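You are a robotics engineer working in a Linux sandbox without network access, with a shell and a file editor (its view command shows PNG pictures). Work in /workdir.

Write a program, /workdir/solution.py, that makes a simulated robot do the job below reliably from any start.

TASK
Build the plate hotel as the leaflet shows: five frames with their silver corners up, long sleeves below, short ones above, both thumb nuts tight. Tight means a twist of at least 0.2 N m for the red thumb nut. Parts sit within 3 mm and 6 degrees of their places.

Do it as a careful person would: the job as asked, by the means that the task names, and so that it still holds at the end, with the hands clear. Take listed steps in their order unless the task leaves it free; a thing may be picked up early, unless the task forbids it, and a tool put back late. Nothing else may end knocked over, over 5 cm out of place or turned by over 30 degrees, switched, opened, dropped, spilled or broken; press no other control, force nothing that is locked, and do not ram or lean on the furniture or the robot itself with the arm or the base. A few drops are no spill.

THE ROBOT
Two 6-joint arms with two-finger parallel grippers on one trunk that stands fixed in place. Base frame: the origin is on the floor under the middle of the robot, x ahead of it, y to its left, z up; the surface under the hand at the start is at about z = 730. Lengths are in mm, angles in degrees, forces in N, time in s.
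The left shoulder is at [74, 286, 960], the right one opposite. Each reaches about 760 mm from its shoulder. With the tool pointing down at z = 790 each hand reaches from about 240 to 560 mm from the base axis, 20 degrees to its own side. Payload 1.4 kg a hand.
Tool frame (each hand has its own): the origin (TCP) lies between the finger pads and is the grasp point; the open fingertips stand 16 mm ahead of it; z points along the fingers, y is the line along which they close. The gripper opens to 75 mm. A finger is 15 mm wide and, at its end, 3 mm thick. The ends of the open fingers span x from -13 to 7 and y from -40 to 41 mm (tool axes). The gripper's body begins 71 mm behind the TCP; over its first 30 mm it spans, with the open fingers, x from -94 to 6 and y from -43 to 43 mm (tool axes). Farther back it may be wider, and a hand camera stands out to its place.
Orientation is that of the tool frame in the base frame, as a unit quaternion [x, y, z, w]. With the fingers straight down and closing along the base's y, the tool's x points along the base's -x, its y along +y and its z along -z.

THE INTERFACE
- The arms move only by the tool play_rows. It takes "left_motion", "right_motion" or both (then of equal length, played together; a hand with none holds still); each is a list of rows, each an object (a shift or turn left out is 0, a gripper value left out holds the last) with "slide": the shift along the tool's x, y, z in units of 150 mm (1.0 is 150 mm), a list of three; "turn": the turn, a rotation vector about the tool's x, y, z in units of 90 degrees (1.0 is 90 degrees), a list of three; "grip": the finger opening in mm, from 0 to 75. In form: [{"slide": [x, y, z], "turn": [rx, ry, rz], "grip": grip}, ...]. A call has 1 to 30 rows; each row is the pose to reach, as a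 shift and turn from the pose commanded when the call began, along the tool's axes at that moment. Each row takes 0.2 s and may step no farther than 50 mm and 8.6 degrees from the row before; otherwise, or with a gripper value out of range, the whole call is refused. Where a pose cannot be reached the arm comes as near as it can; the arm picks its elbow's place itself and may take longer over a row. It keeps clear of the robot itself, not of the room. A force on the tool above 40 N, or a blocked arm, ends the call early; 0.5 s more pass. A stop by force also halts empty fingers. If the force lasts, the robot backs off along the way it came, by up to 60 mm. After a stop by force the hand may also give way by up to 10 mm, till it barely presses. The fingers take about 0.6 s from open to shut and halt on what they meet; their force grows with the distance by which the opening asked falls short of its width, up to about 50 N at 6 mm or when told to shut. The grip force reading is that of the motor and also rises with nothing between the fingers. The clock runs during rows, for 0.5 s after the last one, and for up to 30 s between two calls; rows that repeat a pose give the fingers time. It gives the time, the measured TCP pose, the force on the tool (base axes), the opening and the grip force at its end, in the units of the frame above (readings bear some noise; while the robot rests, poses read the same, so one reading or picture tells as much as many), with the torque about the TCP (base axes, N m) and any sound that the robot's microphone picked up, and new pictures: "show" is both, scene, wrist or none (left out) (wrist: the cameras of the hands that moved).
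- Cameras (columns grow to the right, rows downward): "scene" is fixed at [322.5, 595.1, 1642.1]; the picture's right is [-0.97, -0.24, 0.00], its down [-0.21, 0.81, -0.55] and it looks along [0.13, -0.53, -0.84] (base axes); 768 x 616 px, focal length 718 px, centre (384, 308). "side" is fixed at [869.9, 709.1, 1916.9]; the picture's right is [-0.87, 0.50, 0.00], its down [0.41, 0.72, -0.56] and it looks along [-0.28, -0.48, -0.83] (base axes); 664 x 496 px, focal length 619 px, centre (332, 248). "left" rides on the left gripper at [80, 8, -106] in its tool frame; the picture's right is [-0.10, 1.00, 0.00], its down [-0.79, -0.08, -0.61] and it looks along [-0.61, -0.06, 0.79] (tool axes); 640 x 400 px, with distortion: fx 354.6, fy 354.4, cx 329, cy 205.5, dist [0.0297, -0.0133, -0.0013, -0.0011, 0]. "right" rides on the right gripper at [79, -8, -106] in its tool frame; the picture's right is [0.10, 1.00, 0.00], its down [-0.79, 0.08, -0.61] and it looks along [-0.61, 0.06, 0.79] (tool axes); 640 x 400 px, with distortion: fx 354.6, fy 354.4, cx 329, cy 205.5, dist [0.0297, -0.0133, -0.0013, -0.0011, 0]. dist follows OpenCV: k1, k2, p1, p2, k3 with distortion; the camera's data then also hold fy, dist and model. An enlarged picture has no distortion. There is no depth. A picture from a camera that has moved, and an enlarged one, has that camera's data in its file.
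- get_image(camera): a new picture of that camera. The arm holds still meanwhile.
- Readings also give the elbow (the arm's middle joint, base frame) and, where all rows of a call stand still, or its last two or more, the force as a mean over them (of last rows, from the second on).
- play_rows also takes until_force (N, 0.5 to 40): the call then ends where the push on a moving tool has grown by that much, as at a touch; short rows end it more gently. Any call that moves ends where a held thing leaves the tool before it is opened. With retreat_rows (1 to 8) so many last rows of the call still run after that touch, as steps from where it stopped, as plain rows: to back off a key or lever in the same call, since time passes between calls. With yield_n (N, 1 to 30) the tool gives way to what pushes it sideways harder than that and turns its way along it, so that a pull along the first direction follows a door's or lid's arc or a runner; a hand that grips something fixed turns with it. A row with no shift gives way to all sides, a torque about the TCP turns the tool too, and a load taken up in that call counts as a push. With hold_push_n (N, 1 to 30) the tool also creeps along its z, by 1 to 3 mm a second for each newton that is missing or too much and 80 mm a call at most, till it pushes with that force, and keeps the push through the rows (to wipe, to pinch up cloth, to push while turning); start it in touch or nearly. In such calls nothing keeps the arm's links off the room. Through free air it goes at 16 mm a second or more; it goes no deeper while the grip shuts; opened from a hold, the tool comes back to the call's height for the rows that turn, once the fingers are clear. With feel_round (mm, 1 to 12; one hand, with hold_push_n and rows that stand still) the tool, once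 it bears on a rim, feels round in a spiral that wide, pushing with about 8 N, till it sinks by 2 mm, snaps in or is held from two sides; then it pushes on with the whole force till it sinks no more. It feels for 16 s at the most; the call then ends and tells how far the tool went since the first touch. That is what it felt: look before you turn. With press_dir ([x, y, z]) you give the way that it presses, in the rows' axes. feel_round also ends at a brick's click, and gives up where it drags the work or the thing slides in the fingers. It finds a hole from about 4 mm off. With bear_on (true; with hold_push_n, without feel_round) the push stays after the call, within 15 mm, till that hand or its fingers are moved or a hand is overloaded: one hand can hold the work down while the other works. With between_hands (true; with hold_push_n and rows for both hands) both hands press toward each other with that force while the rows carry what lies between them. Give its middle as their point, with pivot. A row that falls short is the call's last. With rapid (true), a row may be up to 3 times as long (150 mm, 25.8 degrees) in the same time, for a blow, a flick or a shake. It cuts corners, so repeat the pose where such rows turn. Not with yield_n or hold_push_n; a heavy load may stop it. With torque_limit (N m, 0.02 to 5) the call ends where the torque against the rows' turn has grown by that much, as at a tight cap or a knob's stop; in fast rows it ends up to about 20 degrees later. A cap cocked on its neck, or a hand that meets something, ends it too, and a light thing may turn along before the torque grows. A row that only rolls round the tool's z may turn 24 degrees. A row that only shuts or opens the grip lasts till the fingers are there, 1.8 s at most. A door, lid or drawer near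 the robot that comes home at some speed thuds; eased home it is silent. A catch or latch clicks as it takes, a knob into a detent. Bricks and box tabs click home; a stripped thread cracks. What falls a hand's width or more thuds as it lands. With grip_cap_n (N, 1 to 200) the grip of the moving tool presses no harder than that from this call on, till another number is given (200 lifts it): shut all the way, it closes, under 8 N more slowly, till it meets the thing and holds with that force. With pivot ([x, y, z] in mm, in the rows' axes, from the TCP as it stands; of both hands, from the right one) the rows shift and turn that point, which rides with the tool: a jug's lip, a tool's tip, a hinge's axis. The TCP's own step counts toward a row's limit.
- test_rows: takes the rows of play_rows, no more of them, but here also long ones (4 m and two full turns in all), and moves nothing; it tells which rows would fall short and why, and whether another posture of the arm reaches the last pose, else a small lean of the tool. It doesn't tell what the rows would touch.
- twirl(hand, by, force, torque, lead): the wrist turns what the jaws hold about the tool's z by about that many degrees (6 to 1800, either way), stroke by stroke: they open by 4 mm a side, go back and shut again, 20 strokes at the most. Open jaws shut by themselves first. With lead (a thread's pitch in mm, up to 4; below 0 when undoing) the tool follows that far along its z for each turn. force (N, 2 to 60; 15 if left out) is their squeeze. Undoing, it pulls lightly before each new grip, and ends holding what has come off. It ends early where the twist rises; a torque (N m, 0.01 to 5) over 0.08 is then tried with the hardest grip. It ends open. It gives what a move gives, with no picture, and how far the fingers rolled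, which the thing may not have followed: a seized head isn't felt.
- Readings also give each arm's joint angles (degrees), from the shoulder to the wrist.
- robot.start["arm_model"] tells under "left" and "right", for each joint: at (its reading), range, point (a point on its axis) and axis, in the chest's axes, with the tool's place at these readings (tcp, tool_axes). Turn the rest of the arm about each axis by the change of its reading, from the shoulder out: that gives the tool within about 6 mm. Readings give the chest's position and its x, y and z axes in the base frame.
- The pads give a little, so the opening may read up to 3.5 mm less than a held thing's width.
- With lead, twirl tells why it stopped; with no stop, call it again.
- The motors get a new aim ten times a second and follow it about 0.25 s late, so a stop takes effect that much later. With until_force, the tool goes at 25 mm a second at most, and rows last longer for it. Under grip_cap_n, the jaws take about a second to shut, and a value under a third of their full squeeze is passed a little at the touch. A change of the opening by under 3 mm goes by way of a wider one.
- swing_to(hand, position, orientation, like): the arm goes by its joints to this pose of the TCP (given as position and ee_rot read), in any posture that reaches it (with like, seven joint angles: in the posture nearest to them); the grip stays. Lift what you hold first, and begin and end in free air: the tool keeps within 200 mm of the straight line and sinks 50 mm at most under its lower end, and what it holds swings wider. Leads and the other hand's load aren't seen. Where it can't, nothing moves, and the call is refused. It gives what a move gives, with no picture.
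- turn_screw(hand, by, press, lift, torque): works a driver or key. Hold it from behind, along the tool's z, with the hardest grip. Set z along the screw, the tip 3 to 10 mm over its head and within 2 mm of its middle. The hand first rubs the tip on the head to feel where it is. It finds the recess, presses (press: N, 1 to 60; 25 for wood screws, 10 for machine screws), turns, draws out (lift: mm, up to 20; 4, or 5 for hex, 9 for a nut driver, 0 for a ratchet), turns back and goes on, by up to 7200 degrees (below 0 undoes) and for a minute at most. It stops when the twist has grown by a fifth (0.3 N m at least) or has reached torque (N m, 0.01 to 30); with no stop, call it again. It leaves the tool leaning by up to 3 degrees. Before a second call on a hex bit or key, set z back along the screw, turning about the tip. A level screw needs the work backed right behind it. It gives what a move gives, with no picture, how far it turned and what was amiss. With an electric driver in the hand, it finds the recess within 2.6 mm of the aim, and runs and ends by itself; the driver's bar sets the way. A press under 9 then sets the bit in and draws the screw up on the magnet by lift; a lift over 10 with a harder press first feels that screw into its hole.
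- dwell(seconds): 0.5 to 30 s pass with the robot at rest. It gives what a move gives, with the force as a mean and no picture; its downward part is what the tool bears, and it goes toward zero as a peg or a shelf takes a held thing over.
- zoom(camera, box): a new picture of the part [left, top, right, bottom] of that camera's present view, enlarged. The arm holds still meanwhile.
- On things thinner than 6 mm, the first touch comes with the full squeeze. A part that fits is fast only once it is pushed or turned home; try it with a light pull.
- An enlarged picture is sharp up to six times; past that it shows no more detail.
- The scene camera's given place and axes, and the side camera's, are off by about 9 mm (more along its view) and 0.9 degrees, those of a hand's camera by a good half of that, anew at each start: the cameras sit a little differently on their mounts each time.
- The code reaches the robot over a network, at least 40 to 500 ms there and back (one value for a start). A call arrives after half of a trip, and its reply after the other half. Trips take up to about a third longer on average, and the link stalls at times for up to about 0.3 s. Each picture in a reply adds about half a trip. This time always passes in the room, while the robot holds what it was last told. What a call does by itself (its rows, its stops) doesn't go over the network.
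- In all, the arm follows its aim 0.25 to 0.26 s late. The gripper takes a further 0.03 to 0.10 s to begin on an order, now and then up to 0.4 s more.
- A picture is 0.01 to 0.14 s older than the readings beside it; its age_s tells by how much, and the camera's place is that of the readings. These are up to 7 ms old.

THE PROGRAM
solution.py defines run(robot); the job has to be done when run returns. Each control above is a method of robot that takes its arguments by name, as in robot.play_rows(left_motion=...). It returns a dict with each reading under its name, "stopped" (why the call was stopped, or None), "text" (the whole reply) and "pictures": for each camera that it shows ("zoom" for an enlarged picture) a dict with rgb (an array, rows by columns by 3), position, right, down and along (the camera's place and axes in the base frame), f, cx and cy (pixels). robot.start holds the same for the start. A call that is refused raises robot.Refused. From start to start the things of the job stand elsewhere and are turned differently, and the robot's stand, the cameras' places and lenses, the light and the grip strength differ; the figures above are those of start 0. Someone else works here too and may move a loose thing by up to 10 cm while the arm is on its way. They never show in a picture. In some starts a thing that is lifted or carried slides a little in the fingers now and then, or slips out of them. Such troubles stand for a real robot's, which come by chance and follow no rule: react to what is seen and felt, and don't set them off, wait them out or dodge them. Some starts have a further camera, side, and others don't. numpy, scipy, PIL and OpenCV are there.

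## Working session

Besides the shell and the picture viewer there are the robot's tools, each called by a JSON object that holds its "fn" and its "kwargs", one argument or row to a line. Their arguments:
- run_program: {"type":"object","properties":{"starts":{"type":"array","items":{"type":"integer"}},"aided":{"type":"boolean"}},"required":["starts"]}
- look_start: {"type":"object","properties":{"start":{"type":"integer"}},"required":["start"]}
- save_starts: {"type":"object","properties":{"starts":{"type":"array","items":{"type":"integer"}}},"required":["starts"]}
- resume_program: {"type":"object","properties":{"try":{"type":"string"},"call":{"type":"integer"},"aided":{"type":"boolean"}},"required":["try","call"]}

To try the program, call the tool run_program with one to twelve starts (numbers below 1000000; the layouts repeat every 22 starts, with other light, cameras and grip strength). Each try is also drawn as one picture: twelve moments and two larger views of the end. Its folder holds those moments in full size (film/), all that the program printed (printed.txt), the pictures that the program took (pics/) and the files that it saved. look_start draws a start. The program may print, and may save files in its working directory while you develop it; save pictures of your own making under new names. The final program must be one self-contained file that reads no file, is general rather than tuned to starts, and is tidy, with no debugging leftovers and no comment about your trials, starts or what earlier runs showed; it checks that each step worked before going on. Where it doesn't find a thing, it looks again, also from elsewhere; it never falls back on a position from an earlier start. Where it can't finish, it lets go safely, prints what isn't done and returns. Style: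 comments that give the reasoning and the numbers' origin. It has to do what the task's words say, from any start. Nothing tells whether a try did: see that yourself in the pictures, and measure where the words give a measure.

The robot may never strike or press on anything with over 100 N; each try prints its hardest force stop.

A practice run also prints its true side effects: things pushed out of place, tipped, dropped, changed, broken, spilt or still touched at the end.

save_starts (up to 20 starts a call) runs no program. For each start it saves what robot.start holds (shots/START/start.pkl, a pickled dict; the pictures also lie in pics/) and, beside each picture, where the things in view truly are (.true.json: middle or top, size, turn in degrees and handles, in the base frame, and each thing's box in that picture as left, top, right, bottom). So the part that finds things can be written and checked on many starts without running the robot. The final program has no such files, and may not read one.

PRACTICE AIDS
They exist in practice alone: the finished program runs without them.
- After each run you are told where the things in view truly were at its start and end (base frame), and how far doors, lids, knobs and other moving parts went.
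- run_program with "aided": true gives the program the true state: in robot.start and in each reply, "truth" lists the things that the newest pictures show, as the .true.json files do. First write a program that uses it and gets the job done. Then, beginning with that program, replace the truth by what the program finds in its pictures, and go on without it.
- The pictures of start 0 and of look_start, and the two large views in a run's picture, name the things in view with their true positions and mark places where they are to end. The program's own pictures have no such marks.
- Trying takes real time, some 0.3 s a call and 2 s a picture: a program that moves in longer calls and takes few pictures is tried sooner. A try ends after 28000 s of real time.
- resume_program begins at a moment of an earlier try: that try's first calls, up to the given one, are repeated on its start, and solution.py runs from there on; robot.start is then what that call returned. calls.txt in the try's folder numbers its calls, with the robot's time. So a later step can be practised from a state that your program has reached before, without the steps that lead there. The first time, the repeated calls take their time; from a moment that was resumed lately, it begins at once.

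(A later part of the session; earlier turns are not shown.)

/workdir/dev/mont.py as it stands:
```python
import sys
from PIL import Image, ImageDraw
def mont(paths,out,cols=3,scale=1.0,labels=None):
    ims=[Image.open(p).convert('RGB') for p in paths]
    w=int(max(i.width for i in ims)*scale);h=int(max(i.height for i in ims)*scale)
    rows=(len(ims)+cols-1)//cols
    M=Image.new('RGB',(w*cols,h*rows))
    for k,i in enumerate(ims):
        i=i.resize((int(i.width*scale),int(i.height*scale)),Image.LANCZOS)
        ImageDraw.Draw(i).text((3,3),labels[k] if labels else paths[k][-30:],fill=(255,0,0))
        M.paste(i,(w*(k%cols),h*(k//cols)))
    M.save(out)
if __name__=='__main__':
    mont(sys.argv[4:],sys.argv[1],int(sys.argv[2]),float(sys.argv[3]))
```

View /workdir/dev/m1.png

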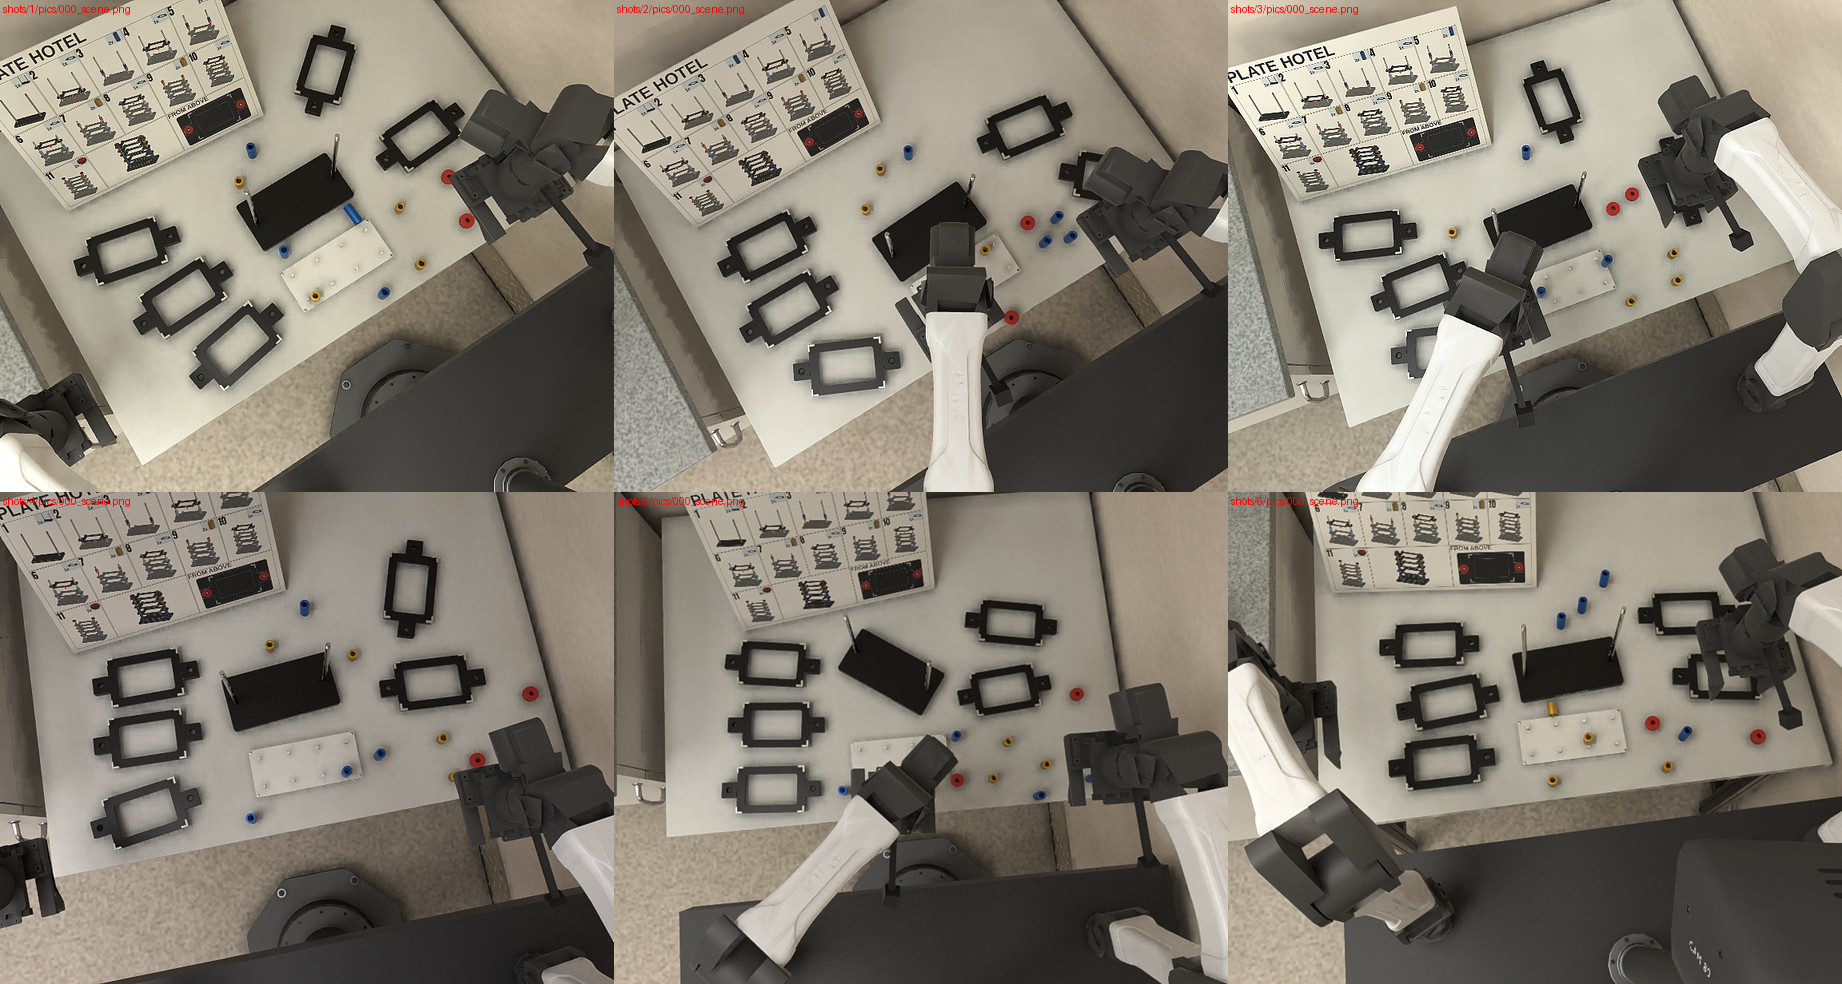

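View /workdir/dev/m2.png

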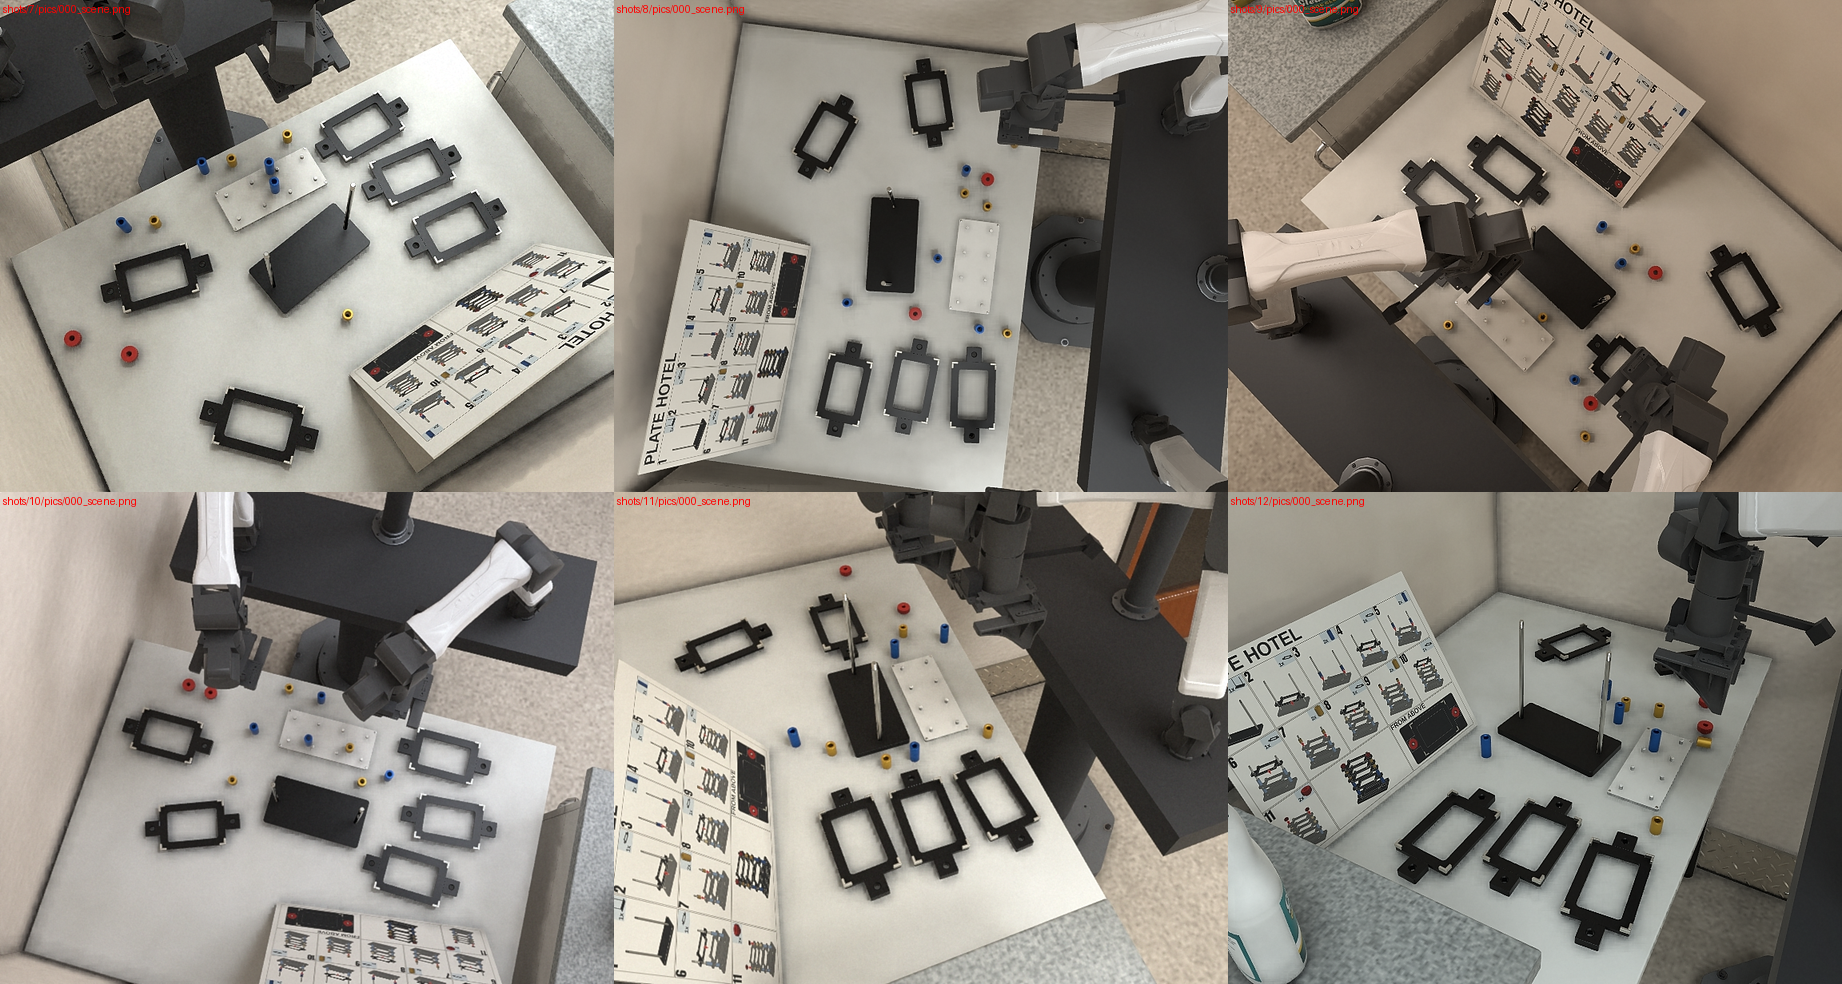

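View /workdir/dev/m3.png

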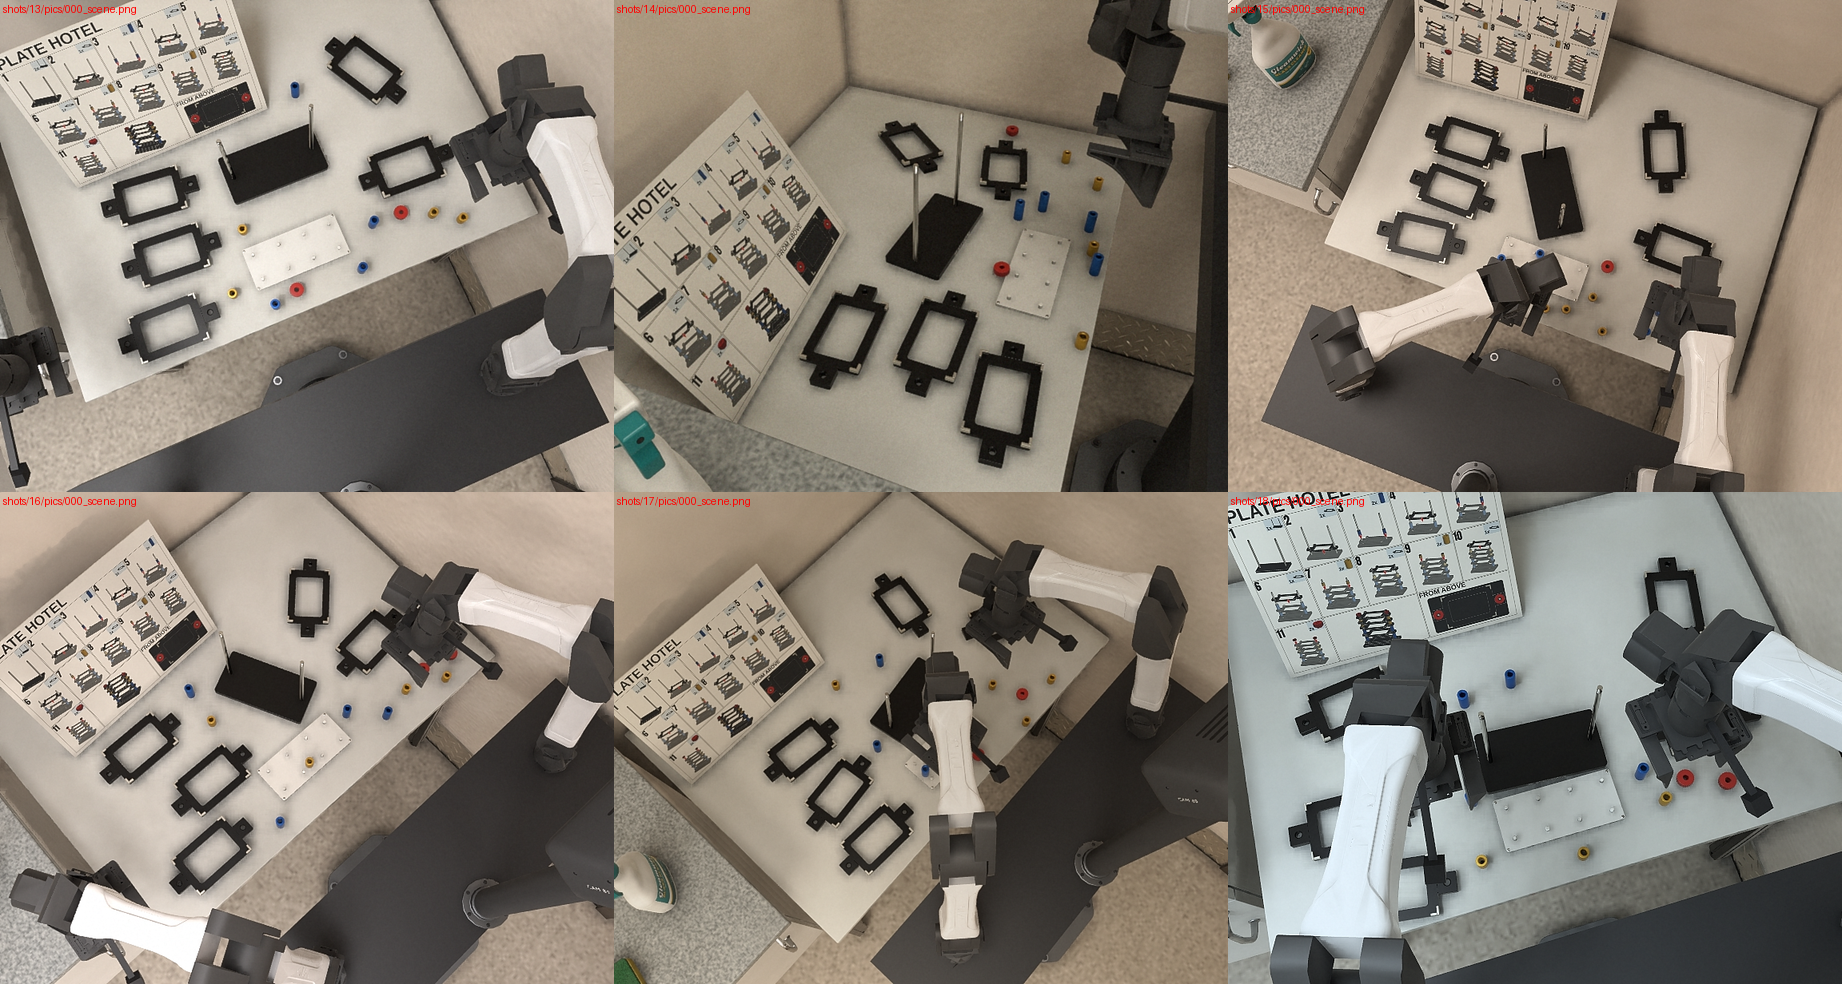

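View /workdir/dev/m4.png

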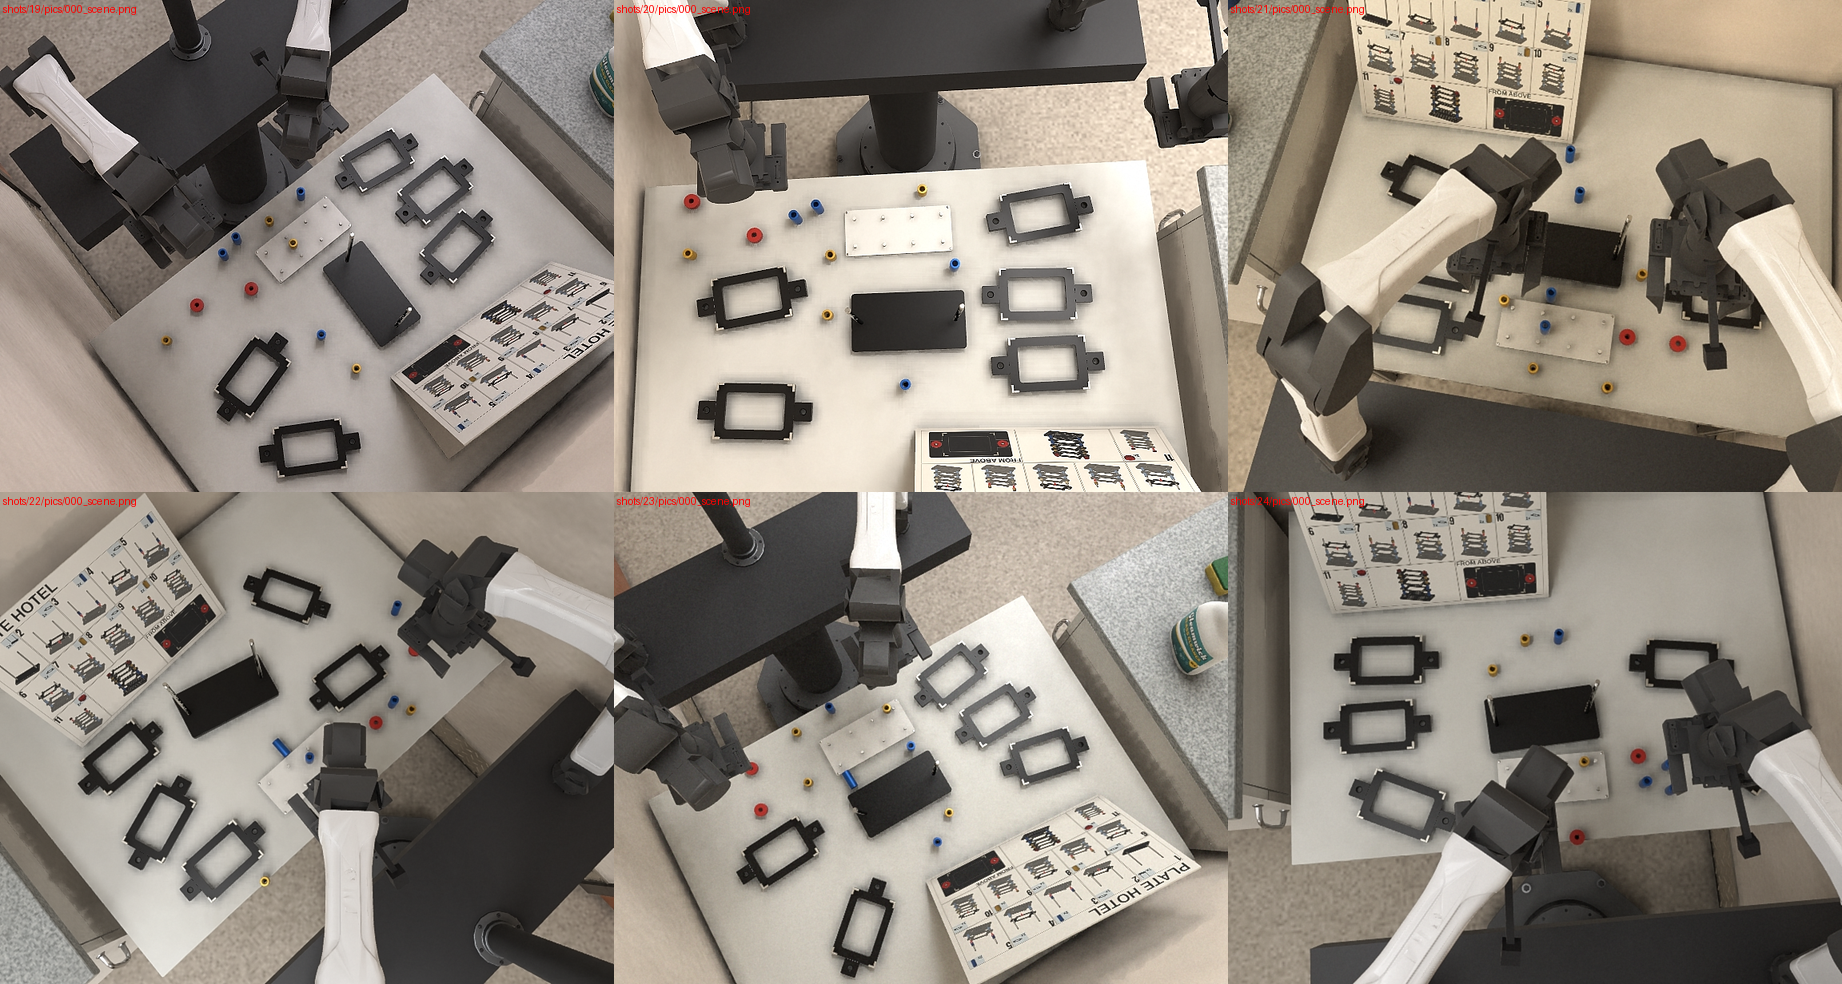

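```bash
cd /workdir; cat > solution.py <<'E'
import numpy as np
def run(robot):
    print([a for a in dir(robot) if not a.startswith('_')])
    for box in ([0,0,330,265],[0,60,165,190],[120,10,285,140],[40,130,205,260],[180,70,345,200],
                [280,150,460,320],[80,260,240,390],[340,250,500,400],[360,20,460,150],[530,200,620,300]):
        r=robot.zoom(camera='scene',box=box)
        p=r['pictures']['zoom']
        print(box,{k:(v if k!='rgb' else v.shape) for k,v in p.items()}, r.keys(), r['text'])
E
```

```text
(no output)
```

{"fn": "run_program", "kwargs": {
  "starts": [1],
  "aided": true
}}

```text
start 1: the program ran to its end; ended at 1 s after 10 calls; force stops 0; side effects: none; picture: runs/003_start1/film.png
truly, at the start (base frame, mm): hotel base middle [555.0, 30.0, 837.0], turned -90.0 degrees; plate frame middle [643.0, 346.0, 739.0], turned -103.0 degrees; long sleeve middle [683.0, 48.0, 750.0], turned -3.0 degrees; long sleeve middle [317.0, -10.0, 750.0], turned -54.0 degrees; plate frame middle [756.0, -170.0, 739.0], turned -49.0 degrees; long sleeve middle [480.0, 101.0, 750.0], turned -1.0 degrees; long sleeve middle [474.0, -49.0, 739.0], turned 93.0 degrees; plate frame middle [510.0, 301.0, 739.0], turned -88.0 degrees; short sleeve middle [436.0, -129.0, 742.0], turned -41.0 degrees; short sleeve middle [380.0, 97.0, 748.0], turned -30.0 degrees; plate frame middle [536.0, -248.0, 739.0], turned -87.0 degrees; short sleeve middle [643.0, 100.0, 742.0], turned 139.0 degrees; short sleeve middle [326.0, -99.0, 742.0], turned -60.0 degrees; plate frame middle [383.0, 263.0, 739.0], turned -81.0 degrees; red thumb nut middle [348.0, -221.0, 738.0], turned 51.0 degrees; red thumb nut middle [437.0, -244.0, 738.0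], turned 107.0 degrees
truly, at the end (base frame, mm): hotel base middle [555.0, 30.0, 837.0], turned -90.0 degrees; plate frame middle [643.0, 346.0, 739.0], turned -103.0 degrees; long sleeve middle [683.0, 48.0, 750.0], turned -3.0 degrees; long sleeve middle [317.0, -10.0, 750.0], turned -54.0 degrees; plate frame middle [756.0, -170.0, 739.0], turned -49.0 degrees; long sleeve middle [480.0, 101.0, 750.0], turned -1.0 degrees; long sleeve middle [474.0, -49.0, 739.0], turned 93.0 degrees; plate frame middle [510.0, 301.0, 739.0], turned -88.0 degrees; short sleeve middle [436.0, -129.0, 742.0], turned -41.0 degrees; short sleeve middle [380.0, 97.0, 748.0], turned -30.0 degrees; plate frame middle [536.0, -248.0, 739.0], turned -87.0 degrees; short sleeve middle [643.0, 100.0, 742.0], turned 139.0 degrees; short sleeve middle [326.0, -99.0, 742.0], turned -60.0 degrees; plate frame middle [383.0, 263.0, 739.0], turned -81.0 degrees; red thumb nut middle [348.0, -221.0, 738.0], turned 51.0 degrees; red thumb nut middle [437.0, -244.0, 738.0], turned 107.0 degrees
202.6, 1805.8]), 'right': array([-0.5338, -0.8456,  0.    ]), 'down': array([-0.8259,  0.5213, -0.2146]), 'along': array([ 0.1814, -0.1145, -0.9767]), 'f': 3387.9, 'cx': 949.5, 'cy': 1113.2, 'age_s': 0.077, 'rgb': (616, 768, 3)} dict_keys(['stopped', 'text', '4.65 times; it has an f, cx and cy of its own', 'truth', 'pictures']) 4.65 times; it has an f, cx and cy of its own
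[280, 150, 460, 320] {'position': array([ 268.7,  202.6, 1805.8]), 'right': array([-0.5338, -0.8456,  0.    ]), 'down': array([-0.8259,  0.5213, -0.2146]), 'along': array([ 0.1814, -0.1145, -0.9767]), 'f': 2637.5, 'cx': 434.7, 'cy': 572.5, 'age_s': 0.09, 'rgb': (616, 768, 3)} dict_keys(['stopped', 'text', '3.62 times; it has an f, cx and cy of its own', 'truth', 'pictures']) 3.62 times; it has an f, cx and cy of its own
[80, 260, 240, 390] {'position': array([ 268.7,  202.6, 1805.8]), 'right': array([-0.5338, -0.8456,  0.    ]), 'down': array([-0.8259,  0.5213, -0.2146]), 'along': array([ 0.1814, -0.1145, -0.9767]), 'f': 3449.0, 'cx': 1445.4, 'cy': 227.4, 'age_s': 0.046, 'rgb': (616, 768, 3)} dict_keys(['stopped', 'text', '4.74 times; it has an f, cx and cy of its own', 'truth', 'pictures']) 4.74 times; it has an f, cx and cy of its own
[340, 250, 500, 400] {'position': array([ 268.7,  202.6, 1805.8]), 'right': array([-0.5338, -0.8456,  0.    ]), 'down': array([-0.8259,  0.5213, -0.2146]), 'along': array([ 0.1814, -0.1145, -0.9767]), 'f': 2989.1, 'cx': 236.2, 'cy': 238.2, 'age_s': 0.07, 'rgb': (616, 768, 3)} dict_keys(['stopped', 'text', '4.11 times; it has an f, cx and cy of its own', 'truth', 'pictures']) 4.11 times; it has an f, cx and cy of its own
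[360, 20, 460, 150] {'position': array([ 268.7,  202.6, 1805.8]), 'right': array([-0.5338, -0.8456,  0.    ]), 'down': array([-0.8259,  0.5213, -0.2146]), 'along': array([ 0.1814, -0.1145, -0.9767]), 'f': 3449.0, 'cx': 260.8, 'cy': 1364.7, 'age_s': 0.083, 'rgb': (616, 768, 3)} dict_keys(['stopped', 'text', '4.74 times; it has an f, cx and cy of its own', 'truth', 'pictures']) 4.74 times; it has an f, cx and cy of its own
[530, 200, 620, 300] {'position': array([ 268.7,  202.6, 1805.8]), 'right': array([-0.5338, -0.8456,  0.    ]), 'down': array([-0.8259,  0.5213, -0.2146]), 'along': array([ 0.1814, -0.1145, -0.9767]), 'f': 4483.7, 'cx': -792.6, 'cy': 665.3, 'age_s': 0.096, 'rgb': (616, 768, 3)} dict_keys(['stopped', 'text', '6.16 times; it has an f, cx and cy of its own', 'truth', 'pictures']) 6.16 times; it has an f, cx and cy of its own
```

```bash
cd /workdir; ls -R runs/003_start1 | head -60; head -c 600 runs/003_start1/printed.txt; cat runs/003_start1/calls.txt
```

```text
runs/003_start1:
calls.txt
film
film.png
pics
printed.txt
solution.py

runs/003_start1/film:
00_0s.png
01_0s.png
02_0s.png
03_0s.png
04_0s.png
05_0s.png
06_1s.png
07_1s.png
08_1s.png
09_1s.png
10_1s.png
11_1s.png

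runs/003_start1/pics:
000_left.json
000_left.png
000_right.json
000_right.png
000_scene.json
000_scene.png
000_side.json
000_side.png
001_zoom.json
001_zoom.png
002_zoom.json
002_zoom.png
003_zoom.json
003_zoom.png
004_zoom.json
004_zoom.png
005_zoom.json
005_zoom.png
006_zoom.json
006_zoom.png
007_zoom.json
007_zoom.png
008_zoom.json
008_zoom.png
009_zoom.json
009_zoom.png
010_zoom.json
010_zoom.png
['Refused', 'start']
[0, 0, 330, 265] {'position': array([ 268.7,  202.6, 1805.8]), 'right': array([-0.5338, -0.8456,  0.    ]), 'down': array([-0.8259,  0.5213, -0.2146]), 'along': array([ 0.1814, -0.1145, -0.9767]), 'f': 1692.0, 'cx': 892.6, 'cy': 716.0, 'age_s': 0.071, 'rgb': (616, 768, 3)} dict_keys(['stopped', 'text', '2.32 times; it has an f, cx and cy of its own', 'truth', 'pictures']) 2.32 times; it has an f, cx and cy of its own
[0, 60, 165, 190] {'position': array([ 268.7,  202.6, 1805.8]), 'right': array([-0.5338, -0.8456,  0.    ]), 'down': array([-0.8259,  0.5213, -0.2146]), 'alon1 0.1 s zoom
2 0.2 s zoom
3 0.2 s zoom
4 0.3 s zoom
5 0.4 s zoom
6 0.5 s zoom
7 0.6 s zoom
8 0.7 s zoom
9 0.8 s zoom
10 0.8 s zoom
```

```bash
cd /workdir; P=runs/003_start1/pics; python3 dev/mont.py dev/m1.png 2 1.0 $P/00{2,3,4,5}_zoom.png; python3 dev/mont.py dev/m2.png 2 1.0 $P/00{6,7,8,9}_zoom.png
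```

```text
(no output)
```

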